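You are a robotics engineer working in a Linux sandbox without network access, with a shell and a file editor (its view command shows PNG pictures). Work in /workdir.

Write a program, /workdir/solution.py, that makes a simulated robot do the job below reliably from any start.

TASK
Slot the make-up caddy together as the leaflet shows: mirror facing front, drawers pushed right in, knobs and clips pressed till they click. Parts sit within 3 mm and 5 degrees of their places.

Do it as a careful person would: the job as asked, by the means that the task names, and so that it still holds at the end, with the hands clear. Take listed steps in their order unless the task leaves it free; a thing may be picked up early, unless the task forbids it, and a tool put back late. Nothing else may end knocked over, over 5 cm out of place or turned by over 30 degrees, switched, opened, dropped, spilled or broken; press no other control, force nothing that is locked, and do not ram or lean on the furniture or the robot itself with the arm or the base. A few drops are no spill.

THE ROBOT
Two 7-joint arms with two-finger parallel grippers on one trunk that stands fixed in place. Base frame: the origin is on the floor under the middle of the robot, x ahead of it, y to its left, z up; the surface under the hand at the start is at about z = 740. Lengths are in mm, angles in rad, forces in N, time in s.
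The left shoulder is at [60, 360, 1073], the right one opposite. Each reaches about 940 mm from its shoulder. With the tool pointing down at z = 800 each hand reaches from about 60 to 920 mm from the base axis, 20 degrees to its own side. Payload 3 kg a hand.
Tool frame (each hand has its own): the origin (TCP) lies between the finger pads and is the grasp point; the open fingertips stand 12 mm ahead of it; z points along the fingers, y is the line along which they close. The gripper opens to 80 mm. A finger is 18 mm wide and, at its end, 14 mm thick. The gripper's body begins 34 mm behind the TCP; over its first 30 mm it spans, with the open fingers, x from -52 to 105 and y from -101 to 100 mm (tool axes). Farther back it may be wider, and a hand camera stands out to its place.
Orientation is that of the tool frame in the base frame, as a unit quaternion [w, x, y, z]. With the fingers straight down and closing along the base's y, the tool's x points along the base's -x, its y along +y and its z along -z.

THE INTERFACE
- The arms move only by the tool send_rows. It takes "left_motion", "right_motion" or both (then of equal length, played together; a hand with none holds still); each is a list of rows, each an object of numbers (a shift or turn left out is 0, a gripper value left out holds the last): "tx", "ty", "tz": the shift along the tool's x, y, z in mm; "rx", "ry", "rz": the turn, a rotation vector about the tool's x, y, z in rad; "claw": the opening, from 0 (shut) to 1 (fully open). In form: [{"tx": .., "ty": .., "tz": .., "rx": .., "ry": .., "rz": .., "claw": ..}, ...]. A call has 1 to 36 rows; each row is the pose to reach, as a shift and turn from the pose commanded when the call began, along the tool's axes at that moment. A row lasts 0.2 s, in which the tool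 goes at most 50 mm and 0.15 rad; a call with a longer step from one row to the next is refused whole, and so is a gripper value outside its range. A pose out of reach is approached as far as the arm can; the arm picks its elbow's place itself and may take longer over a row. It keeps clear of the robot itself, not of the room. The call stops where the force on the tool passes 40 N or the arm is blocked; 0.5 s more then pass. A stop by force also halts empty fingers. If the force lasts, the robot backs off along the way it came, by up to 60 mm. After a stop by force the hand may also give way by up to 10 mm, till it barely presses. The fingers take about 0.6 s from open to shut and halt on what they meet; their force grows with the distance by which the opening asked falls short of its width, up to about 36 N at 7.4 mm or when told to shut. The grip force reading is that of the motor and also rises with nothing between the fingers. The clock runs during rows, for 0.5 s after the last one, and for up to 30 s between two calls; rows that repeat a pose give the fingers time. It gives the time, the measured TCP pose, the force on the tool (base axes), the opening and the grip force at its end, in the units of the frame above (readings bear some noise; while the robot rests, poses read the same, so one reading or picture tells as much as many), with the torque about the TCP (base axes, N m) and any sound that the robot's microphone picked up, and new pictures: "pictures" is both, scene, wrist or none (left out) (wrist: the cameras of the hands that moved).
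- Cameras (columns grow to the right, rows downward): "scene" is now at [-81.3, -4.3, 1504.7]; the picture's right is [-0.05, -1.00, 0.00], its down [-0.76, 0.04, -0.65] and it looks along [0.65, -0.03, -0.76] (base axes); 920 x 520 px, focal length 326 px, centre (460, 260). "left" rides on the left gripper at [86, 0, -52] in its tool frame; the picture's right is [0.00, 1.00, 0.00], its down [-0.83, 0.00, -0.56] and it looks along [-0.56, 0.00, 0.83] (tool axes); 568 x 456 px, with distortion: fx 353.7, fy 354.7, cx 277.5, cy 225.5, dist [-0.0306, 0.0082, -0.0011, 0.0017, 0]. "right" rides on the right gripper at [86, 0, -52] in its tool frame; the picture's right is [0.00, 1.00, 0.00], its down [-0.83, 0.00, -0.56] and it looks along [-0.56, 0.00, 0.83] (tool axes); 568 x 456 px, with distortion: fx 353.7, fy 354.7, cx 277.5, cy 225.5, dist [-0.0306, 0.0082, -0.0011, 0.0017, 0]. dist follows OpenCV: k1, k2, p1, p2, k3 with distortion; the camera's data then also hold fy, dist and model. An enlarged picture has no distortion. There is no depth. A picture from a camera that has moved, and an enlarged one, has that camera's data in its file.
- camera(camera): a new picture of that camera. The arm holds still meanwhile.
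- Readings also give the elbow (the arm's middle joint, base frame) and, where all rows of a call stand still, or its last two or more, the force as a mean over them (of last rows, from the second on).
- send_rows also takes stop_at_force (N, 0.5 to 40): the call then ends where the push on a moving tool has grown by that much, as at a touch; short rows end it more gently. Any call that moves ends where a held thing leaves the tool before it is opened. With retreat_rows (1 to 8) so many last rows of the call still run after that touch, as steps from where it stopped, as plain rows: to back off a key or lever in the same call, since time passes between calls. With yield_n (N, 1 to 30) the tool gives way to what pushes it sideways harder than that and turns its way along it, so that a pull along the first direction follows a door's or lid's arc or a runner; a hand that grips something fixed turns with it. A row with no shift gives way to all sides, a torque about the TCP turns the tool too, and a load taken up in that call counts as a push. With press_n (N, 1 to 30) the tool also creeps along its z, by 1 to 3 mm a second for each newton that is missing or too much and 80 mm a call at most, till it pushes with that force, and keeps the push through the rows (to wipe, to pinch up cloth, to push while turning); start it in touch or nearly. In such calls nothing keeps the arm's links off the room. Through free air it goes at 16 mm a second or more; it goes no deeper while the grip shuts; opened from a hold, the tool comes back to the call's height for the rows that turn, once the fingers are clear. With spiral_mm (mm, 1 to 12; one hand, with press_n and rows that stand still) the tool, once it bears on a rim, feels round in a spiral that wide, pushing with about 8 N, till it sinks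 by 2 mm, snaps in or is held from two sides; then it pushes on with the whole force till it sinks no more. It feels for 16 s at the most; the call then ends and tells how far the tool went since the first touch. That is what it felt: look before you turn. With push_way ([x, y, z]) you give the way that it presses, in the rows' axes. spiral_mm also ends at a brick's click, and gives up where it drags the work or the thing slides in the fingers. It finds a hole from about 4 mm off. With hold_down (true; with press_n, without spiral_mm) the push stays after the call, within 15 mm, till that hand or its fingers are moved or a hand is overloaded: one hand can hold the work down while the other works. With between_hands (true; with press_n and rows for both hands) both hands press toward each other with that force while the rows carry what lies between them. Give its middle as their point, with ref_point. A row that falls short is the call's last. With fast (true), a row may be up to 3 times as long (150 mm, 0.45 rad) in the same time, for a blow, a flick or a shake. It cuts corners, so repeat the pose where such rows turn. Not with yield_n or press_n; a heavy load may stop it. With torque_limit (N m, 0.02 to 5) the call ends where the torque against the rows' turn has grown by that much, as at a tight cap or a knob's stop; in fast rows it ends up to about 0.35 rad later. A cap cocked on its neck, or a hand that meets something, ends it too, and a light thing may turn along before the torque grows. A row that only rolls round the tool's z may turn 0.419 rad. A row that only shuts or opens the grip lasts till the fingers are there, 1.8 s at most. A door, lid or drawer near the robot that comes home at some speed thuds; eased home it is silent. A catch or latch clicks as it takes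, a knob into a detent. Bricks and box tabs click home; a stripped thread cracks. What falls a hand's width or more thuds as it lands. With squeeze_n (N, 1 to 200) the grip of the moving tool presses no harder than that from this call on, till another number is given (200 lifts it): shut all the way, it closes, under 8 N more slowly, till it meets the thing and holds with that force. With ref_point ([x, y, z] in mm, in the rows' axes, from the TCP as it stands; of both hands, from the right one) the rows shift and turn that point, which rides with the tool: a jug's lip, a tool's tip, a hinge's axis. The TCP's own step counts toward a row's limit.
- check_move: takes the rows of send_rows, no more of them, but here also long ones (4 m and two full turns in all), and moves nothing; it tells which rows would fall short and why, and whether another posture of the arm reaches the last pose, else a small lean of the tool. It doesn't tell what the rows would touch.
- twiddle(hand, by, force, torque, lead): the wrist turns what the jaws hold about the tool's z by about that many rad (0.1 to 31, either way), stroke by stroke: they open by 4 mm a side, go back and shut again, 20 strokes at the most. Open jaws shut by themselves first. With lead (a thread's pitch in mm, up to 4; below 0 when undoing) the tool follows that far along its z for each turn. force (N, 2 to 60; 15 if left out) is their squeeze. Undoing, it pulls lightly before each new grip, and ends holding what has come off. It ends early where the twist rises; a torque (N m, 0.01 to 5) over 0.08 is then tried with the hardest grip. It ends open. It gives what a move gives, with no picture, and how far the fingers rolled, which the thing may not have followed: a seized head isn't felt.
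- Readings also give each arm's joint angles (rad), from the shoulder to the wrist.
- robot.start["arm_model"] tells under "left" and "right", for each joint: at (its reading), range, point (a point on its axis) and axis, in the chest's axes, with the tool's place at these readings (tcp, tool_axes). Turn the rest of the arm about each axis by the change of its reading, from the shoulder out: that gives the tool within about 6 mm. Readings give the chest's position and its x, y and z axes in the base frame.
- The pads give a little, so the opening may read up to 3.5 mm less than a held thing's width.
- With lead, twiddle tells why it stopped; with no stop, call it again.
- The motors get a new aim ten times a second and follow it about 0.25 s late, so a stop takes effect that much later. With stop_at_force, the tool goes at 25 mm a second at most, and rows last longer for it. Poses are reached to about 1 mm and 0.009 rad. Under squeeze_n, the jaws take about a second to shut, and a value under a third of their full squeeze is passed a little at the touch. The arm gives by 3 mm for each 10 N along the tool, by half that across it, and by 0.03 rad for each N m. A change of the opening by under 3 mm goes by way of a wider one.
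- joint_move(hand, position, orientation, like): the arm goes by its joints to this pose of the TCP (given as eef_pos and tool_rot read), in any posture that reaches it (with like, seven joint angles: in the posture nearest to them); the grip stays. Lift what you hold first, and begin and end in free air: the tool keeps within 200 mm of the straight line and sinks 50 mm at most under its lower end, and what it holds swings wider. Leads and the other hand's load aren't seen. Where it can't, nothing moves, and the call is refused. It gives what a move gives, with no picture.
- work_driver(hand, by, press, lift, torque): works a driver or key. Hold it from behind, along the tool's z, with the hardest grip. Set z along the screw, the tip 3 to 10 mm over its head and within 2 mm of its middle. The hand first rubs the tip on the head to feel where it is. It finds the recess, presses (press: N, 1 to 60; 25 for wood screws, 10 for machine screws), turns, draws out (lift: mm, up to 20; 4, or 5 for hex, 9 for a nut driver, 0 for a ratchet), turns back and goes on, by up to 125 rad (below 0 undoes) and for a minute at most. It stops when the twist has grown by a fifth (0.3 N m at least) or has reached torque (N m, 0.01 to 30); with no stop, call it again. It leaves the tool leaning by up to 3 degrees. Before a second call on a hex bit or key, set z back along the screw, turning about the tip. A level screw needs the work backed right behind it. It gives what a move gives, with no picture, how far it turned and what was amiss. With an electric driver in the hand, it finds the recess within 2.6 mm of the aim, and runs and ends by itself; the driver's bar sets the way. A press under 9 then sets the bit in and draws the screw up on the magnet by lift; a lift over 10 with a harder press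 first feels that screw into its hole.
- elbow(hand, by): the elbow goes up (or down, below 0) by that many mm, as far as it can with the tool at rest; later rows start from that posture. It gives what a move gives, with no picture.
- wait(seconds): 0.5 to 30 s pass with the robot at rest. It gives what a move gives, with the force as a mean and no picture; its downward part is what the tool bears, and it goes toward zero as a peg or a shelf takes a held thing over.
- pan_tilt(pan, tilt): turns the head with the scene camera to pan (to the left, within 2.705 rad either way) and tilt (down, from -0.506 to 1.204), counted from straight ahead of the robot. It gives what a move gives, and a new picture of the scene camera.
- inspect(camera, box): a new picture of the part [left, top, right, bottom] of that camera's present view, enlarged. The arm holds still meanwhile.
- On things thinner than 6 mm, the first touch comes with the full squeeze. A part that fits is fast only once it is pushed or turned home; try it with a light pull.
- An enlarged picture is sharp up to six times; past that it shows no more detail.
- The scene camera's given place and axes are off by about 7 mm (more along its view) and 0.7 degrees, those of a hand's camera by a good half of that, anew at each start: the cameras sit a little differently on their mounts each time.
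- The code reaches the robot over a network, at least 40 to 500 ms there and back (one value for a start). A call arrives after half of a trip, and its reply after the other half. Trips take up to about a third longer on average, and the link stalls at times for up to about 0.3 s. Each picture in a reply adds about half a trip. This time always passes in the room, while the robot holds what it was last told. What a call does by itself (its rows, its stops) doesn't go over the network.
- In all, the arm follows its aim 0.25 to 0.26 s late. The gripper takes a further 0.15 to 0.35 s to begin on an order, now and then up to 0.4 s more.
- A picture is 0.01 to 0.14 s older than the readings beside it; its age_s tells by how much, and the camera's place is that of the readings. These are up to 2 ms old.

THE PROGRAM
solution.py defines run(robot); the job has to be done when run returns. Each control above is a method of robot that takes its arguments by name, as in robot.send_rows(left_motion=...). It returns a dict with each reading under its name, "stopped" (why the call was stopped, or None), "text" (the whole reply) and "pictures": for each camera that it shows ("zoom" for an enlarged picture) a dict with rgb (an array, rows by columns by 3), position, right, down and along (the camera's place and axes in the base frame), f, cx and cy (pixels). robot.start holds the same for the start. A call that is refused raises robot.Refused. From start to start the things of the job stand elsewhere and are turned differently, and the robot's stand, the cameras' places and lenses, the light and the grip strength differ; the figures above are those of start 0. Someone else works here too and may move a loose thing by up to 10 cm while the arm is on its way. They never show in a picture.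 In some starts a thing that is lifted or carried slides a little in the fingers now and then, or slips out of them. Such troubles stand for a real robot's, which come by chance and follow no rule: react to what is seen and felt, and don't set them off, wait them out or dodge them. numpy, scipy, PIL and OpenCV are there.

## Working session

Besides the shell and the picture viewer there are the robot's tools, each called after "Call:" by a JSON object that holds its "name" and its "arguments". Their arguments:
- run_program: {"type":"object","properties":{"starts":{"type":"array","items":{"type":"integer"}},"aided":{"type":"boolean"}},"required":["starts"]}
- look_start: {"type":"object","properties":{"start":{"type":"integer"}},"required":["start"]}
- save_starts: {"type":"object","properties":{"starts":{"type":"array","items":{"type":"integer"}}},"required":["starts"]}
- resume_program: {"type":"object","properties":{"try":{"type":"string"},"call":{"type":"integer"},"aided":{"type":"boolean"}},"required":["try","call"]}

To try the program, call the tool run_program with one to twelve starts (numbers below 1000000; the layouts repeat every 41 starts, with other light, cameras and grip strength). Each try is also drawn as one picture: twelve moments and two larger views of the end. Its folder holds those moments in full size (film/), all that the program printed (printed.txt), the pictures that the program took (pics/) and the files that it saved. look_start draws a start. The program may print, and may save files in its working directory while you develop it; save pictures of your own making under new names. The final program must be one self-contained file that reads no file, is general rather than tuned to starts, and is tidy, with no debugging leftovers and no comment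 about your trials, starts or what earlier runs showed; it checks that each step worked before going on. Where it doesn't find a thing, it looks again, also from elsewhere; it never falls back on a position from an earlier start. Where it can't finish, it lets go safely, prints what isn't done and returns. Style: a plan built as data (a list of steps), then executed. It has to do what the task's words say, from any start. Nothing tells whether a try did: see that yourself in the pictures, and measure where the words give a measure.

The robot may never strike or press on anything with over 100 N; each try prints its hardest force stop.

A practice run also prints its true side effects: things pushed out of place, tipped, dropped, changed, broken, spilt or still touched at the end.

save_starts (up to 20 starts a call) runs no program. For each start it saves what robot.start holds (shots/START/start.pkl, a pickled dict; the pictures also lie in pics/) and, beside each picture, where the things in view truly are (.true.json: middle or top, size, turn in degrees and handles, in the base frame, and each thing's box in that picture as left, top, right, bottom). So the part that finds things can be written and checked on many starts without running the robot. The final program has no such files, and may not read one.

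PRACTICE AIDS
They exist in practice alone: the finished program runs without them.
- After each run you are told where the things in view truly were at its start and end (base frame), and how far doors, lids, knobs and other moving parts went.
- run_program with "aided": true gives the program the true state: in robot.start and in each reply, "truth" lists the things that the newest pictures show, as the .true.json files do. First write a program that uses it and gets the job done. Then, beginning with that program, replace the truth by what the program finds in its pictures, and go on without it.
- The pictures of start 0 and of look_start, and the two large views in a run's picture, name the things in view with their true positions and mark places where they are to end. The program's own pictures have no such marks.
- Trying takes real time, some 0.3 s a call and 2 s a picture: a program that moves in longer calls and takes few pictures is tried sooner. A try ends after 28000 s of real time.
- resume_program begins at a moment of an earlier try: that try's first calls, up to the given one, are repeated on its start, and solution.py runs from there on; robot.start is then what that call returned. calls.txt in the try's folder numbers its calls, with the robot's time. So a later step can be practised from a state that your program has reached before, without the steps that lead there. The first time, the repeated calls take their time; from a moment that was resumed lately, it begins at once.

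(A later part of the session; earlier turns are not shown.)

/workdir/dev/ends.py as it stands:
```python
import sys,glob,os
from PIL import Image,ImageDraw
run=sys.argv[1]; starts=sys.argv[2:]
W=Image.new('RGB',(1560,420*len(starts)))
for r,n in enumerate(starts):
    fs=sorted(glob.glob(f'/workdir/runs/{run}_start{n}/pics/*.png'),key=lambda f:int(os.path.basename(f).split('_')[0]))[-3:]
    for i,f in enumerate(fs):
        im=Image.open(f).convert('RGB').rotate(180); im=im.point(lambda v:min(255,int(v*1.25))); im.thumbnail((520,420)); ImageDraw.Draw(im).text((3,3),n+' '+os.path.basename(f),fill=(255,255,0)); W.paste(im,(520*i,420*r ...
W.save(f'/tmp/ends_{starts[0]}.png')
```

Call:
{"name": "run_program", "arguments": {"starts": [74,40,83,87,91,95,99,102,106,111]}}

```text
start 74: the program ran to its end; ended at 2006 s after 1080 calls; force stops 0; side effects: none; picture: runs/042_start74/film.png
truly, at the start (base frame, mm): caddy base middle [512.0, -75.0, 746.0], turned -30.0 degrees; sloping side wall middle [578.0, 238.0, 792.0], turned -90.0 degrees; left post wall middle [578.0, 152.0, 830.0], turned -90.0 degrees; sloping side wall middle [578.0, 196.0, 792.0], turned -90.0 degrees; right post wall middle [578.0, 115.0, 830.0], turned -90.0 degrees; pocket front middle [701.0, 240.0, 772.0], turned 90.0 degrees; pocket divider middle [746.0, 240.0, 782.0], turned 90.0 degrees; pocket front middle [701.0, 144.0, 772.0], turned -90.0 degrees; pocket divider middle [746.0, 144.0, 782.0], turned -90.0 degrees; arched mirror middle [790.0, 192.0, 783.0], turned -90.0 degrees; long back board middle [793.0, -75.0, 788.0], turned -90.0 degrees; drawer shelf middle [726.0, -290.0, 758.0], turned -90.0 degrees; window board middle [724.0, -427.0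, 758.0], turned -90.0 degrees; small drawer middle [496.0, -295.0, 759.0], turned -63.0 degrees; small drawer middle [546.0, -446.0, 759.0], turned -59.0 degrees; brush cup middle [871.0, 161.0, 790.0], turned -75.0 degrees
truly, at the end (base frame, mm): caddy base middle [489.0, -53.0, 746.0], turned -1.0 degrees; sloping side wall middle [376.0, -50.0, 790.0], turned -2.0 degrees; left post wall middle [443.0, -52.0, 828.0], turned -2.0 degrees; sloping side wall middle [603.0, -56.0, 790.0], turned -2.0 degrees; right post wall middle [535.0, -54.0, 828.0], turned -2.0 degrees; pocket front middle [401.0, -97.0, 770.0], turned 178.0 degrees; pocket divider middle [402.0, -51.0, 780.0], turned 178.0 degrees; pocket front middle [576.0, -101.0, 770.0], turned -1.0 degrees; pocket divider middle [577.0, -55.0, 780.0], turned -1.0 degrees; arched mirror middle [491.0, -34.0, 901.0], turned -1.0 degrees; long back board middle [491.0, -6.0, 794.0], turned -1.0 degrees; window board middle [489.0, -61.0, 843.0], turned -1.0 degrees; small drawer middle [489.0, -60.0, 771.0], turned -1.0 degrees; small drawer middle [490.0, -59.0, 820.0], turned -1.0 degrees; brush cup middle [409.0, -28.0, 802.0], turned -2.0 degrees; drawer knob middle [488.0, -114.0, 820.0], turned 179.0 degrees
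right post wall: 0.5 mm and 0.2 degrees from its place
clear the site: the left clip slipped out of the fingers.
left post wall: 1.0 mm and 0.2 degrees from its place
right side wall: 0.9 mm and 0.3 degrees from its place
left side wall: 0.4 mm and 0.2 degrees from its place
back board: 1.3 mm and 0.3 degrees from its place
right pocket front: 1.2 mm and 0.6 degrees from its place
left pocket front: 0.5 mm and 0.5 degrees from its place
right divider: 0.1 mm and 0.3 degrees from its place
left divider: 0.6 mm and 0.1 degrees from its place
shelf: 0.3 mm and 0.1 degrees from its place
window board: 0.9 mm and 0.2 degrees from its place
lower drawer: 0.9 mm and 0.3 degrees from its place
shelf: 0.4 mm and 0.2 degrees from its place
upper drawer: 0.5 mm and 0.7 degrees from its place
lower knob: 0.8 mm and 0.7 degrees from its place
upper knob: 0.5 mm and 0.5 degrees from its place
mirror: 1.3 mm and 0.4 degrees from its place
right clip: 0.6 mm and 0.5 degrees from its place
left clip: 0.7 mm and 0.7 degrees from its place
cup: 1.2 mm and 1.4 degrees from its place
The caddy is assembled.

start 40: the program ran to its end; ended at 2045 s after 1059 calls; force stops 0; side effects: none; picture: runs/042_start40/film.png
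truly, at the start (base frame, mm): caddy base middle [474.0, -114.0, 746.0], turned 20.0 degrees; sloping side wall middle [578.0, 188.0, 792.0], turned -90.0 degrees; left post wall middle [578.0, 102.0, 830.0], turned -90.0 degrees; sloping side wall middle [578.0, 146.0, 792.0], turned -90.0 degrees; right post wall middle [578.0, 65.0, 830.0], turned -90.0 degrees; pocket front middle [701.0, 190.0, 772.0], turned 90.0 degrees; pocket divider middle [746.0, 190.0, 782.0], turned 90.0 degrees; pocket front middle [701.0, 94.0, 772.0], turned -90.0 degrees; pocket divider middle [746.0, 94.0, 782.0], turned -90.0 degrees; arched mirror middle [790.0, 142.0, 783.0], turned -90.0 degrees; long back board middle [793.0, -125.0, 788.0], turned -90.0 degrees; drawer shelf middle [726.0, -340.0, 758.0], turned -90.0 degrees; window board middle [723.0, -476.0, 758.0], turned -93.0 degrees; small drawer middle [487.0, -321.0, 759.0], turned -85.0 degrees; small drawer middle [528.0, -463.0, 759.0], turned -85.0 degrees; brush cup middle [440.0, 145.0, 790.0], turned 99.0 degrees
truly, at the end (base frame, mm): caddy base middle [489.0, -54.0, 746.0], turned 0.0 degrees; sloping side wall middle [376.0, -54.0, 790.0], turned 0.0 degrees; left post wall middle [443.0, -54.0, 828.0], turned 0.0 degrees; sloping side wall middle [603.0, -53.0, 790.0], turned 0.0 degrees; right post wall middle [535.0, -53.0, 828.0], turned 0.0 degrees; pocket front middle [402.0, -100.0, 770.0], turned -180.0 degrees; pocket divider middle [402.0, -54.0, 780.0], turned -180.0 degrees; pocket front middle [577.0, -100.0, 770.0], turned 0.0 degrees; pocket divider middle [577.0, -54.0, 780.0], turned 0.0 degrees; arched mirror middle [489.0, -34.0, 901.0], turned 0.0 degrees; long back board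 middle [489.0, -7.0, 794.0], turned 0.0 degrees; window board middle [489.0, -61.0, 843.0], turned 1.0 degrees; small drawer middle [490.0, -59.0, 820.0], turned 0.0 degrees; small drawer middle [490.0, -60.0, 771.0], turned 0.0 degrees; brush cup middle [408.0, -32.0, 802.0], turned -180.0 degrees; drawer knob middle [490.0, -116.0, 771.0], turned -180.0 degrees
right post wall: 0.3 mm and 0.2 degrees from its place
left post wall: 0.5 mm and 0.3 degrees from its place
right side wall: 0.6 mm and 0.3 degrees from its place
left side wall: 0.2 mm and 0.1 degrees from its place
back board: 0.5 mm and 0.4 degrees from its place
right pocket front: 0.5 mm and 0.9 degrees from its place
left pocket front: 0.3 mm and 0.4 degrees from its place
right divider: 0.9 mm and 0.5 degrees from its place
left divider: 0.6 mm and 0.3 degrees from its place
shelf: 1.0 mm and 0.1 degrees from its place
window board: 0.8 mm and 0.1 degrees from its place
lower drawer: 1.0 mm and 0.4 degrees from its place
shelf: 0.8 mm and 0.3 degrees from its place
upper drawer: there is no room to grip the upper drawer.
upper drawer: 0.9 mm and 0.7 degrees from its place
lower knob: 0.7 mm and 0.6 degrees from its place
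upper knob: 1.0 mm and 0.8 degrees from its place
mirror: 0.8 mm and 0.2 degrees from its place
right clip: 0.7 mm and 1.3 degrees from its place
left clip: 0.7 mm and 0.3 degrees from its place
cup: 1.4 mm and 0.5 degrees from its place
The caddy is assembled.

start 83: the program ran to its end; ended at 1578 s after 909 calls; force stops 0; side effects: none; picture: runs/042_start83/film.png
truly, at the start (base frame, mm): caddy base middle [540.0, -63.0, 746.0], turned -40.0 degrees; sloping side wall middle [628.0, 238.0, 792.0], turned -90.0 degrees; left post wall middle [628.0, 152.0, 830.0], turned -90.0 degrees; sloping side wall middle [628.0, 196.0, 792.0], turned -90.0 degrees; right post wall middle [628.0, 115.0, 830.0], turned -90.0 degrees; pocket front middle [751.0, 240.0, 772.0], turned 90.0 degrees; pocket divider middle [796.0, 240.0, 782.0], turned 90.0 degrees; pocket front middle [751.0, 144.0, 772.0], turned -90.0 degrees; pocket divider middle [796.0, 144.0, 782.0], turned -90.0 degrees; arched mirror middle [840.0, 192.0, 783.0], turned -90.0 degrees; long back board middle [843.0, -75.0, 788.0], turned -90.0 degrees; drawer shelf middle [776.0, -290.0, 758.0], turned -90.0 degrees; window board middle [776.0, -413.0, 758.0], turned -89.0 degrees; small drawer middle [539.0, -279.0, 759.0], turned -57.0 degrees; small drawer middle [557.0, -438.0, 759.0], turned -63.0 degrees; brush cup middle [611.0, 321.0, 790.0], turned 132.0 degrees
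truly, at the end (base frame, mm): caddy base middle [490.0, -55.0, 746.0], turned -1.0 degrees; sloping side wall middle [376.0, -53.0, 790.0], turned -1.0 degrees; left post wall middle [444.0, -54.0, 828.0], turned -1.0 degrees; sloping side wall middle [603.0, -57.0, 790.0], turned -1.0 degrees; right post wall middle [536.0, -55.0, 828.0], turned -1.0 degrees; pocket front middle [402.0, -99.0, 770.0], turned 179.0 degrees; pocket divider middle [402.0, -53.0, 780.0], turned 179.0 degrees; pocket front middle [577.0, -102.0, 770.0], turned -1.0 degrees; pocket divider middle [578.0, -56.0, 780.0], turned -1.0 degrees; arched mirror middle [490.0, -35.0, 901.0], turned -1.0 degrees; long back board middle [491.0, -8.0, 794.0], turned -1.0 degrees; window board middle [490.0, -62.0, 843.0], turned 0.0 degrees; small drawer middle [490.0, -61.0, 771.0], turned -1.0 degrees; small drawer middle [490.0, -61.0, 820.0], turned -1.0 degrees; brush cup middle [408.0, -30.0, 802.0], turned -1.0 degrees; drawer knob middle [489.0, -117.0, 820.0], turned 179.0 degrees
right post wall: 0.6 mm and 0.2 degrees from its place
left post wall: 0.7 mm and 0.2 degrees from its place
right side wall: 0.3 mm and 0.2 degrees from its place
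left side wall: 1.1 mm and 0.2 degrees from its place
back board: 0.8 mm and 0.3 degrees from its place
right pocket front: 0.4 mm and 0.5 degrees from its place
left pocket front: 0.4 mm and 0.2 degrees from its place
right divider: 0.3 mm and 0.6 degrees from its place
left divider: 0.6 mm and 0.2 degrees from its place
shelf: 0.3 mm and 0.3 degrees from its place
window board: 0.7 mm and 0.4 degrees from its place
lower drawer: 0.9 mm and 0.2 degrees from its place
shelf: 0.5 mm and 0.1 degrees from its place
upper drawer: 1.1 mm and 1.0 degrees from its place
lower knob: 0.4 mm and 0.2 degrees from its place
upper knob: 0.8 mm and 0.5 degrees from its place
mirror: 1.7 mm and 0.4 degrees from its place
right clip: 0.4 mm and 0.8 degrees from its place
left clip: 0.6 mm and 1.3 degrees from its place
cup: 0.9 mm and 1.3 degrees from its place
The caddy is assembled.

start 87: the program ran to its end; ended at 1691 s after 1023 calls; force stops 0; side effects: none; picture: runs/042_start87/film.png
truly, at the start (base frame, mm): caddy base middle [504.0, -124.0, 746.0], turned -47.0 degrees; sloping side wall middle [578.0, 188.0, 792.0], turned -90.0 degrees; left post wall middle [578.0, 102.0, 830.0], turned -90.0 degrees; sloping side wall middle [578.0, 146.0, 792.0], turned -90.0 degrees; right post wall middle [578.0, 65.0, 830.0], turned -90.0 degrees; pocket front middle [701.0, 190.0, 772.0], turned 90.0 degrees; pocket divider middle [746.0, 190.0, 782.0], turned 90.0 degrees; pocket front middle [701.0, 94.0, 772.0], turned -90.0 degrees; pocket divider middle [746.0, 94.0, 782.0], turned -90.0 degrees; arched mirror middle [790.0, 142.0, 783.0], turned -90.0 degrees; long back board middle [793.0, -125.0, 788.0], turned -90.0 degrees; drawer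 shelf middle [726.0, -340.0, 758.0], turned -90.0 degrees; window board middle [724.0, -477.0, 758.0], turned -90.0 degrees; small drawer middle [450.0, -343.0, 759.0], turned -73.0 degrees; small drawer middle [591.0, -360.0, 759.0], turned -100.0 degrees; brush cup middle [774.0, 262.0, 790.0], turned 0.0 degrees
truly, at the end (base frame, mm): caddy base middle [488.0, -51.0, 746.0], turned 0.0 degrees; sloping side wall middle [374.0, -51.0, 790.0], turned 0.0 degrees; left post wall middle [442.0, -51.0, 828.0], turned 0.0 degrees; sloping side wall middle [601.0, -51.0, 790.0], turned 0.0 degrees; right post wall middle [534.0, -51.0, 828.0], turned 0.0 degrees; pocket front middle [400.0, -97.0, 770.0], turned 180.0 degrees; pocket divider middle [400.0, -51.0, 780.0], turned 180.0 degrees; pocket front middle [575.0, -97.0, 770.0], turned 0.0 degrees; pocket divider middle [575.0, -51.0, 780.0], turned 0.0 degrees; arched mirror middle [488.0, -31.0, 901.0], turned 0.0 degrees; long back board middle [488.0, -4.0, 794.0], turned 0.0 degrees; window board middle [488.0, -59.0, 843.0], turned 0.0 degrees; small drawer middle [487.0, -57.0, 820.0], turned 0.0 degrees; small drawer middle [488.0, -57.0, 771.0], turned 0.0 degrees; brush cup middle [407.0, -28.0, 802.0], turned 180.0 degrees; drawer knob middle [488.0, -112.0, 820.0], turned -180.0 degrees
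right post wall: 0.5 mm and 0.2 degrees from its place
left post wall: 0.8 mm and 0.5 degrees from its place
right side wall: 1.0 mm and 0.3 degrees from its place
left side wall: 1.1 mm and 0.3 degrees from its place
back board: 1.6 mm and 0.2 degrees from its place
right pocket front: 0.7 mm and 0.7 degrees from its place
left pocket front: 0.9 mm and 0.7 degrees from its place
right divider: 1.8 mm and 0.4 degrees from its place
left divider: 1.1 mm and 0.4 degrees from its place
shelf: 1.3 mm and 0.3 degrees from its place
window board: 0.3 mm and 0.2 degrees from its place
lower drawer: 0.8 mm and 0.3 degrees from its place
shelf: 1.2 mm and 0.3 degrees from its place
upper drawer: 0.9 mm and 0.2 degrees from its place
lower knob: 1.3 mm and 0.5 degrees from its place
upper knob: 0.8 mm and 0.6 degrees from its place
mirror: 0.7 mm and 0.4 degrees from its place
right clip: there is no room to grip the right clip.
right clip: 0.4 mm and 1.3 degrees from its place
left clip: 0.7 mm and 0.1 degrees from its place
cup: 1.0 mm and 1.1 degrees from its place
The caddy is assembled.

start 91: the program ran to its end; ended at 2256 s after 1263 calls; force stops 0; side effects: none; picture: runs/042_start91/film.png
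truly, at the start (base frame, mm): caddy base middle [563.0, -96.0, 746.0], turned -88.0 degrees; sloping side wall middle [578.0, 238.0, 792.0], turned -90.0 degrees; left post wall middle [578.0, 152.0, 830.0], turned -90.0 degrees; sloping side wall middle [578.0, 196.0, 792.0], turned -90.0 degrees; right post wall middle [578.0, 115.0, 830.0], turned -90.0 degrees; pocket front middle [701.0, 240.0, 772.0], turned 90.0 degrees; pocket divider middle [746.0, 240.0, 782.0], turned 90.0 degrees; pocket front middle [701.0, 144.0, 772.0], turned -90.0 degrees; pocket divider middle [746.0, 144.0, 782.0], turned -90.0 degrees; arched mirror middle [790.0, 192.0, 783.0], turned -90.0 degrees; long back board middle [793.0, -75.0, 788.0], turned -90.0 degrees; drawer shelf middle [726.0, -290.0, 758.0], turned -90.0 degrees; window board middle [724.0, -427.0, 758.0], turned -90.0 degrees; small drawer middle [503.0, -288.0, 759.0], turned -88.0 degrees; small drawer middle [515.0, -414.0, 759.0], turned -80.0 degrees; brush cup middle [404.0, 122.0, 790.0], turned 138.0 degrees
truly, at the end (base frame, mm): caddy base middle [489.0, -52.0, 746.0], turned -1.0 degrees; sloping side wall middle [375.0, -49.0, 790.0], turned -1.0 degrees; left post wall middle [443.0, -51.0, 828.0], turned -1.0 degrees; sloping side wall middle [602.0, -55.0, 790.0], turned -1.0 degrees; right post wall middle [535.0, -53.0, 828.0], turned -1.0 degrees; pocket front middle [400.0, -96.0, 770.0], turned 179.0 degrees; pocket divider middle [401.0, -50.0, 780.0], turned 179.0 degrees; pocket front middle [575.0, -100.0, 770.0], turned -1.0 degrees; pocket divider middle [576.0, -54.0, 780.0], turned -1.0 degrees; arched mirror middle [490.0, -33.0, 901.0], turned -1.0 degrees; long back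 board middle [490.0, -5.0, 794.0], turned -1.0 degrees; window board middle [488.0, -60.0, 843.0], turned -1.0 degrees; small drawer middle [489.0, -58.0, 771.0], turned -1.0 degrees; small drawer middle [488.0, -59.0, 820.0], turned -1.0 degrees; brush cup middle [409.0, -27.0, 802.0], turned -1.0 degrees; drawer knob middle [487.0, -114.0, 820.0], turned -1.0 degrees
right post wall: 0.5 mm and 0.1 degrees from its place
left post wall: 0.2 mm and 0.1 degrees from its place
right side wall: the right side wall slipped out of the fingers.
right side wall: 0.4 mm and 0.3 degrees from its place
left side wall: 0.7 mm and 0.2 degrees from its place
back board: 0.6 mm and 0.3 degrees from its place
right pocket front: 0.4 mm and 0.7 degrees from its place
left pocket front: 0.7 mm and 0.4 degrees from its place
right divider: 0.9 mm and 0.4 degrees from its place
left divider: 0.5 mm and 0.1 degrees from its place
shelf: 1.0 mm and 0.3 degrees from its place
window board: 0.5 mm and 0.3 degrees from its place
lower drawer: 0.7 mm and 0.3 degrees from its place
shelf: 0.8 mm and 0.3 degrees from its place
upper drawer: 0.7 mm and 0.4 degrees from its place
lower knob: 1.1 mm and 0.5 degrees from its place
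upper knob: 0.7 mm and 0.1 degrees from its place
mirror: 2.0 mm and 0.3 degrees from its place
right clip: the right clip slipped out of the fingers.
right clip: 0.5 mm and 0.8 degrees from its place
left clip: 1.2 mm and 0.4 degrees from its place
cup: 0.6 mm and 0.9 degrees from its place
The caddy is assembled.

start 95: the program ran to its end; ended at 1860 s after 1024 calls; force stops 0; side effects: none; picture: runs/042_start95/film.png
truly, at the start (base frame, mm): caddy base middle [480.0, -75.0, 746.0], turned -173.0 degrees; sloping side wall middle [578.0, 238.0, 792.0], turned -90.0 degrees; left post wall middle [578.0, 152.0, 830.0], turned -90.0 degrees; sloping side wall middle [578.0, 196.0, 792.0], turned -90.0 degrees; right post wall middle [578.0, 115.0, 830.0], turned -90.0 degrees; pocket front middle [701.0, 240.0, 772.0], turned 90.0 degrees; pocket divider middle [746.0, 240.0, 782.0], turned 90.0 degrees; pocket front middle [701.0, 144.0, 772.0], turned -90.0 degrees; pocket divider middle [746.0, 144.0, 782.0], turned -90.0 degrees; arched mirror middle [790.0, 192.0, 783.0], turned -90.0 degrees; long back board middle [793.0, -75.0, 788.0], turned -90.0 degrees; drawer shelf middle [726.0, -290.0, 758.0], turned -90.0 degrees; window board middle [726.0, -427.0, 758.0], turned -88.0 degrees; small drawer middle [482.0, -225.0, 759.0], turned -83.0 degrees; small drawer middle [587.0, -463.0, 759.0], turned -75.0 degrees; brush cup middle [687.0, -66.0, 790.0], turned -45.0 degrees
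truly, at the end (base frame, mm): caddy base middle [489.0, -54.0, 746.0], turned 0.0 degrees; sloping side wall middle [376.0, -53.0, 790.0], turned -1.0 degrees; left post wall middle [443.0, -53.0, 828.0], turned 0.0 degrees; sloping side wall middle [603.0, -54.0, 790.0], turned 0.0 degrees; right post wall middle [535.0, -54.0, 828.0], turned 0.0 degrees; pocket front middle [401.0, -99.0, 770.0], turned 179.0 degrees; pocket divider middle [401.0, -53.0, 780.0], turned 179.0 degrees; pocket front middle [577.0, -100.0, 770.0], turned 0.0 degrees; pocket divider middle [577.0, -54.0, 780.0], turned 0.0 degrees; arched mirror middle [490.0, -34.0, 901.0], turned 0.0 degrees; long back board middle [490.0, -7.0, 794.0], turned 0.0 degrees; window board middle [489.0, -61.0, 843.0], turned 0.0 degrees; small drawer middle [489.0, -60.0, 771.0], turned -1.0 degrees; small drawer middle [490.0, -59.0, 820.0], turned 0.0 degrees; brush cup middle [409.0, -28.0, 802.0], turned 179.0 degrees; drawer knob middle [489.0, -115.0, 820.0], turned 180.0 degrees
right post wall: 0.3 mm and 0.2 degrees from its place
left post wall: 1.0 mm and 0.2 degrees from its place
right side wall: 0.9 mm and 0.3 degrees from its place
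left side wall: 0.7 mm and 0.3 degrees from its place
back board: 0.4 mm and 0.3 degrees from its place
right pocket front: 0.5 mm and 0.8 degrees from its place
left pocket front: 0.7 mm and 0.5 degrees from its place
right divider: 0.7 mm and 0.2 degrees from its place
left divider: 0.6 mm and 0.2 degrees from its place
shelf: 0.7 mm and 0.3 degrees from its place
window board: 0.7 mm and 0.3 degrees from its place
lower drawer: 0.9 mm and 0.1 degrees from its place
shelf: 0.5 mm and 0.1 degrees from its place
upper drawer: 0.8 mm and 0.3 degrees from its place
lower knob: 0.6 mm and 0.4 degrees from its place
upper knob: 1.3 mm and 0.4 degrees from its place
mirror: 1.7 mm and 0.2 degrees from its place
right clip: 1.3 mm and 1.3 degrees from its place
left clip: 1.0 mm and 0.3 degrees from its place
cup: 1.6 mm and 1.6 degrees from its place
The caddy is assembled.

start 99: the program ran to its end; ended at 1861 s after 1039 calls; force stops 0; side effects: none; picture: runs/042_start99/film.png
truly, at the start (base frame, mm): caddy base middle [477.0, -26.0, 746.0], turned 22.0 degrees; sloping side wall middle [578.0, 238.0, 792.0], turned -90.0 degrees; left post wall middle [578.0, 152.0, 830.0], turned -90.0 degrees; sloping side wall middle [578.0, 196.0, 792.0], turned -90.0 degrees; right post wall middle [578.0, 115.0, 830.0], turned -90.0 degrees; pocket front middle [701.0, 240.0, 772.0], turned 90.0 degrees; pocket divider middle [746.0, 240.0, 782.0], turned 90.0 degrees; pocket front middle [701.0, 144.0, 772.0], turned -90.0 degrees; pocket divider middle [746.0, 144.0, 782.0], turned -90.0 degrees; arched mirror middle [790.0, 192.0, 783.0], turned -90.0 degrees; long back board middle [793.0, -75.0, 788.0], turned -90.0 degrees; drawer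 shelf middle [726.0, -290.0, 758.0], turned -90.0 degrees; window board middle [724.0, -427.0, 758.0], turned -90.0 degrees; small drawer middle [455.0, -295.0, 759.0], turned -95.0 degrees; small drawer middle [573.0, -453.0, 759.0], turned -97.0 degrees; brush cup middle [412.0, 294.0, 790.0], turned 22.0 degrees
truly, at the end (base frame, mm): caddy base middle [489.0, -54.0, 746.0], turned 0.0 degrees; sloping side wall middle [375.0, -54.0, 790.0], turned 0.0 degrees; left post wall middle [443.0, -54.0, 828.0], turned 0.0 degrees; sloping side wall middle [602.0, -53.0, 790.0], turned 0.0 degrees; right post wall middle [535.0, -53.0, 828.0], turned 0.0 degrees; pocket front middle [402.0, -100.0, 770.0], turned 180.0 degrees; pocket divider middle [401.0, -54.0, 780.0], turned 180.0 degrees; pocket front middle [577.0, -99.0, 770.0], turned 0.0 degrees; pocket divider middle [577.0, -53.0, 780.0], turned 0.0 degrees; arched mirror middle [489.0, -34.0, 901.0], turned 1.0 degrees; long back board middle [489.0, -6.0, 794.0], turned 0.0 degrees; window board middle [489.0, -61.0, 843.0], turned 1.0 degrees; small drawer middle [488.0, -60.0, 771.0], turned 0.0 degrees; small drawer middle [488.0, -59.0, 820.0], turned 0.0 degrees; brush cup middle [408.0, -31.0, 802.0], turned -180.0 degrees; drawer knob middle [489.0, -115.0, 820.0], turned -180.0 degrees
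find the parts: the right arm was stopped on its way.
right post wall: 0.6 mm and 0.2 degrees from its place
left post wall: 0.2 mm and 0.2 degrees from its place
right side wall: 0.3 mm and 0.3 degrees from its place
left side wall: 0.3 mm and 0.3 degrees from its place
back board: 1.4 mm and 0.6 degrees from its place
right pocket front: 0.3 mm and 0.6 degrees from its place
left pocket front: 0.3 mm and 0.4 degrees from its place
right divider: 0.4 mm and 0.2 degrees from its place
left divider: 0.6 mm and 0.1 degrees from its place
shelf: 0.1 mm and 0.3 degrees from its place
window board: 0.6 mm and 0.3 degrees from its place
lower drawer: 1.1 mm and 0.1 degrees from its place
shelf: 0.5 mm and 1.0 degrees from its place
upper drawer: 0.4 mm and 1.3 degrees from its place
lower knob: 0.9 mm and 0.1 degrees from its place
upper knob: 0.7 mm and 0.6 degrees from its place
mirror: 0.5 mm and 0.4 degrees from its place
right clip: 1.1 mm and 1.4 degrees from its place
left clip: 0.6 mm and 4.2 degrees from its place
cup: 0.8 mm and 0.6 degrees from its place
The caddy is assembled.

start 102: the program ran to its end; ended at 1813 s after 981 calls; force stops 0; side effects: none; picture: runs/042_start102/film.png
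truly, at the start (base frame, mm): caddy base middle [567.0, -106.0, 746.0], turned 142.0 degrees; sloping side wall middle [628.0, 188.0, 792.0], turned -90.0 degrees; left post wall middle [628.0, 102.0, 830.0], turned -90.0 degrees; sloping side wall middle [628.0, 146.0, 792.0], turned -90.0 degrees; right post wall middle [628.0, 65.0, 830.0], turned -90.0 degrees; pocket front middle [751.0, 190.0, 772.0], turned 90.0 degrees; pocket divider middle [796.0, 190.0, 782.0], turned 90.0 degrees; pocket front middle [751.0, 94.0, 772.0], turned -90.0 degrees; pocket divider middle [796.0, 94.0, 782.0], turned -90.0 degrees; arched mirror middle [840.0, 142.0, 783.0], turned -90.0 degrees; long back board middle [843.0, -125.0, 788.0], turned -90.0 degrees; drawer shelf middle [772.0, -348.0, 758.0], turned -95.0 degrees; window board middle [774.0, -477.0, 758.0], turned -90.0 degrees; small drawer middle [539.0, -332.0, 759.0], turned -75.0 degrees; small drawer middle [594.0, -502.0, 759.0], turned -113.0 degrees; brush cup middle [413.0, 147.0, 790.0], turned 132.0 degrees
truly, at the end (base frame, mm): caddy base middle [485.0, -52.0, 746.0], turned -1.0 degrees; sloping side wall middle [372.0, -51.0, 790.0], turned 0.0 degrees; left post wall middle [439.0, -52.0, 828.0], turned -1.0 degrees; sloping side wall middle [599.0, -53.0, 790.0], turned 0.0 degrees; right post wall middle [531.0, -52.0, 828.0], turned -1.0 degrees; pocket front middle [397.0, -97.0, 770.0], turned 179.0 degrees; pocket divider middle [398.0, -51.0, 780.0], turned 179.0 degrees; pocket front middle [573.0, -99.0, 770.0], turned 0.0 degrees; pocket divider middle [573.0, -53.0, 780.0], turned 0.0 degrees; arched mirror middle [485.0, -33.0, 901.0], turned 0.0 degrees; long back board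 middle [486.0, -5.0, 794.0], turned 0.0 degrees; drawer shelf middle [485.0, -56.0, 798.0], turned 0.0 degrees; window board middle [485.0, -60.0, 843.0], turned 0.0 degrees; small drawer middle [485.0, -58.0, 771.0], turned 0.0 degrees; small drawer middle [485.0, -58.0, 820.0], turned 0.0 degrees; brush cup middle [406.0, -29.0, 802.0], turned -1.0 degrees
right post wall: 1.0 mm and 0.3 degrees from its place
left post wall: 0.9 mm and 0.2 degrees from its place
right side wall: 0.4 mm and 0.2 degrees from its place
left side wall: 0.5 mm and 0.2 degrees from its place
back board: 1.4 mm and 0.8 degrees from its place
right pocket front: 0.5 mm and 0.6 degrees from its place
left pocket front: 0.2 mm and 0.4 degrees from its place
right divider: 0.4 mm and 0.4 degrees from its place
left divider: 0.4 mm and 0.1 degrees from its place
shelf: 0.4 mm and 0.1 degrees from its place
window board: 0.6 mm and 0.1 degrees from its place
lower drawer: 0.8 mm and 0.3 degrees from its place
shelf: 0.7 mm and 0.2 degrees from its place
upper drawer: 0.7 mm and 2.1 degrees from its place
lower knob: 1.0 mm and 0.2 degrees from its place
upper knob: 0.4 mm and 0.5 degrees from its place
mirror: 0.7 mm and 0.5 degrees from its place
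right clip: 1.1 mm and 1.1 degrees from its place
left clip: 0.5 mm and 1.1 degrees from its place
cup: 1.8 mm and 0.8 degrees from its place
The caddy is assembled.

start 106: the program ran to its end; ended at 1615 s after 963 calls; force stops 0; side effects: none; picture: runs/042_start106/film.png
truly, at the start (base frame, mm): caddy base middle [484.0, -63.0, 746.0], turned -152.0 degrees; sloping side wall middle [578.0, 238.0, 792.0], turned -90.0 degrees; left post wall middle [578.0, 152.0, 830.0], turned -90.0 degrees; sloping side wall middle [578.0, 196.0, 792.0], turned -90.0 degrees; right post wall middle [578.0, 115.0, 830.0], turned -90.0 degrees; pocket front middle [701.0, 240.0, 772.0], turned 90.0 degrees; pocket divider middle [746.0, 240.0, 782.0], turned 90.0 degrees; pocket front middle [701.0, 144.0, 772.0], turned -90.0 degrees; pocket divider middle [746.0, 144.0, 782.0], turned -90.0 degrees; arched mirror middle [790.0, 192.0, 783.0], turned -90.0 degrees; long back board middle [793.0, -75.0, 788.0], turned -90.0 degrees; drawer shelf middle [726.0, -290.0, 758.0], turned -90.0 degrees; window board middle [724.0, -427.0, 758.0], turned -90.0 degrees; small drawer middle [531.0, -262.0, 759.0], turned -61.0 degrees; small drawer middle [552.0, -447.0, 759.0], turned -96.0 degrees; brush cup middle [770.0, 382.0, 790.0], turned 16.0 degrees
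truly, at the end (base frame, mm): caddy base middle [486.0, -50.0, 746.0], turned -1.0 degrees; sloping side wall middle [372.0, -47.0, 790.0], turned -1.0 degrees; left post wall middle [440.0, -49.0, 828.0], turned -1.0 degrees; sloping side wall middle [599.0, -52.0, 790.0], turned -1.0 degrees; right post wall middle [532.0, -51.0, 828.0], turned -1.0 degrees; pocket front middle [397.0, -94.0, 770.0], turned 178.0 degrees; pocket divider middle [398.0, -48.0, 780.0], turned 178.0 degrees; pocket front middle [572.0, -98.0, 770.0], turned -1.0 degrees; pocket divider middle [573.0, -52.0, 780.0], turned -1.0 degrees; arched mirror middle [487.0, -30.0, 901.0], turned -1.0 degrees; long back board middle [487.0, -2.0, 794.0], turned -1.0 degrees; window board middle [485.0, -57.0, 843.0], turned -1.0 degrees; small drawer middle [486.0, -56.0, 771.0], turned -1.0 degrees; small drawer middle [486.0, -55.0, 820.0], turned -1.0 degrees; brush cup middle [405.0, -25.0, 802.0], turned 178.0 degrees; drawer knob middle [484.0, -111.0, 820.0], turned 179.0 degrees
right post wall: 0.6 mm and 0.3 degrees from its place
left post wall: 0.4 mm and 0.1 degrees from its place
right side wall: 0.2 mm and 0.4 degrees from its place
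left side wall: 0.3 mm and 0.3 degrees from its place
back board: 0.8 mm and 0.4 degrees from its place
right pocket front: 0.5 mm and 0.6 degrees from its place
left pocket front: 0.6 mm and 0.0 degrees from its place
right divider: 0.4 mm and 0.4 degrees from its place
left divider: 0.4 mm and 0.2 degrees from its place
shelf: 0.9 mm and 0.3 degrees from its place
window board: 0.4 mm and 0.1 degrees from its place
lower drawer: 0.5 mm and 0.1 degrees from its place
shelf: 0.6 mm and 0.3 degrees from its place
upper drawer: 0.6 mm and 1.6 degrees from its place
lower knob: 0.4 mm and 0.4 degrees from its place
upper knob: 0.4 mm and 0.7 degrees from its place
mirror: 0.8 mm and 0.2 degrees from its place
right clip: 0.7 mm and 0.5 degrees from its place
left clip: 0.8 mm and 0.5 degrees from its place
cup: 1.4 mm and 1.4 degrees from its place
The caddy is assembled.

start 111: the program ran to its end; ended at 13430 s after 7138 calls; force stops 0; side effects: none; picture: runs/042_start111/film.png
truly, at the start (base frame, mm): caddy base middle [454.0, -130.0, 746.0], turned -2.0 degrees; sloping side wall middle [578.0, 138.0, 792.0], turned -90.0 degrees; left post wall middle [578.0, 52.0, 830.0], turned -90.0 degrees; sloping side wall middle [578.0, 96.0, 792.0], turned -90.0 degrees; right post wall middle [578.0, 15.0, 830.0], turned -90.0 degrees; pocket front middle [701.0, 140.0, 772.0], turned 90.0 degrees; pocket divider middle [746.0, 140.0, 782.0], turned 90.0 degrees; pocket front middle [701.0, 44.0, 772.0], turned -90.0 degrees; pocket divider middle [746.0, 44.0, 782.0], turned -90.0 degrees; arched mirror middle [790.0, 92.0, 783.0], turned -90.0 degrees; long back board middle [793.0, -175.0, 788.0], turned -90.0 degrees; drawer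 shelf middle [726.0, -390.0, 758.0], turned -90.0 degrees; window board middle [726.0, -528.0, 758.0], turned -87.0 degrees; small drawer middle [494.0, -287.0, 759.0], turned -83.0 degrees; small drawer middle [539.0, -487.0, 759.0], turned -116.0 degrees; brush cup middle [546.0, 217.0, 790.0], turned 3.0 degrees
truly, at the end (base frame, mm): caddy base middle [484.0, -96.0, 746.0], turned 0.0 degrees; sloping side wall middle [370.0, -96.0, 790.0], turned 0.0 degrees; left post wall middle [438.0, -96.0, 828.0], turned 0.0 degrees; sloping side wall middle [597.0, -96.0, 790.0], turned 0.0 degrees; right post wall middle [530.0, -95.0, 828.0], turned 0.0 degrees; pocket front middle [396.0, -142.0, 770.0], turned -180.0 degrees; pocket divider middle [396.0, -96.0, 780.0], turned 180.0 degrees; pocket front middle [571.0, -142.0, 770.0], turned 0.0 degrees; pocket divider middle [572.0, -96.0, 780.0], turned 0.0 degrees; arched mirror middle [790.0, 92.0, 783.0], turned -90.0 degrees; long back board middle [484.0, -49.0, 794.0], turned 0.0 degrees; drawer shelf middle [484.0, -99.0, 798.0], turned 0.0 degrees; window board middle [484.0, -103.0, 843.0], turned 0.0 degrees; small drawer middle [508.0, -279.0, 759.0], turned -76.0 degrees; small drawer middle [401.0, -346.0, 759.0], turned -56.0 degrees; brush cup middle [546.0, 217.0, 790.0], turned 3.0 degrees
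right post wall: 0.3 mm and 0.1 degrees from its place
left post wall: 0.4 mm and 0.2 degrees from its place
right side wall: 0.8 mm and 0.5 degrees from its place
left side wall: 0.4 mm and 0.2 degrees from its place
back board: 1.1 mm and 0.3 degrees from its place
right pocket front: the right pocket front slipped out of the fingers.
right pocket front: 0.8 mm and 0.8 degrees from its place
left pocket front: 0.9 mm and 0.3 degrees from its place
right divider: 0.5 mm and 0.2 degrees from its place
left divider: 0.4 mm and 0.3 degrees from its place
shelf: 0.9 mm and 0.0 degrees from its place
window board: 0.4 mm and 0.2 degrees from its place
lower drawer: the lower drawer slipped out of the fingers.
lower drawer: the lower drawer is not held as it has to be.
lower drawer: the lower drawer is not held as it has to be.
lower drawer: the lower drawer is not held as it has to be.
lower drawer: the lower drawer slipped out of the fingers.
lower drawer: the lower drawer slipped out of the fingers.
lower drawer: the lower drawer slipped out of the fingers.
lower drawer: the lower drawer is not held as it has to be.
lower drawer: the lower drawer is not held as it has to be.
lower drawer: the lower drawer is not held as it has to be.
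lower drawer: the lower drawer slipped out of the fingers.
lower drawer: the lower drawer slipped out of the fingers.
lower drawer: the lower drawer slipped out of the fingers.
lower drawer: the lower drawer slipped out of the fingers.
Not done: lower drawer; shelf, once more; upper drawer; lower knob; upper knob; mirror; right clip; left clip; cup; shelf, between the drawers; look it over.
left hand: the left arm was stopped on its way.
```

```bash
cd /workdir && cmp solution.py final_v2.py && cmp solution.py runs/042_start111/solution.py && echo same; python dev/ends.py 042 74 40 83 87 91; python dev/ends.py 042 95 99 102 106; tail -12 runs/042_start111/calls.txt; grep -n -i "stop\|block" runs/042_start99/calls.txt runs/042_start111/calls.txt | head
```

```text
same
7127 13411.9 s joint_move
7128 13413.7 s joint_move
7129 13415.5 s joint_move
7130 13416.8 s send_rows
7131 13417.0 s inspect
7132 13418.5 s send_rows
7133 13420.1 s send_rows
7134 13422.2 s send_rows
7135 13423.5 s send_rows
7136 13426.0 s send_rows
7137 13429.0 s send_rows
7138 13430.4 s joint_move
```

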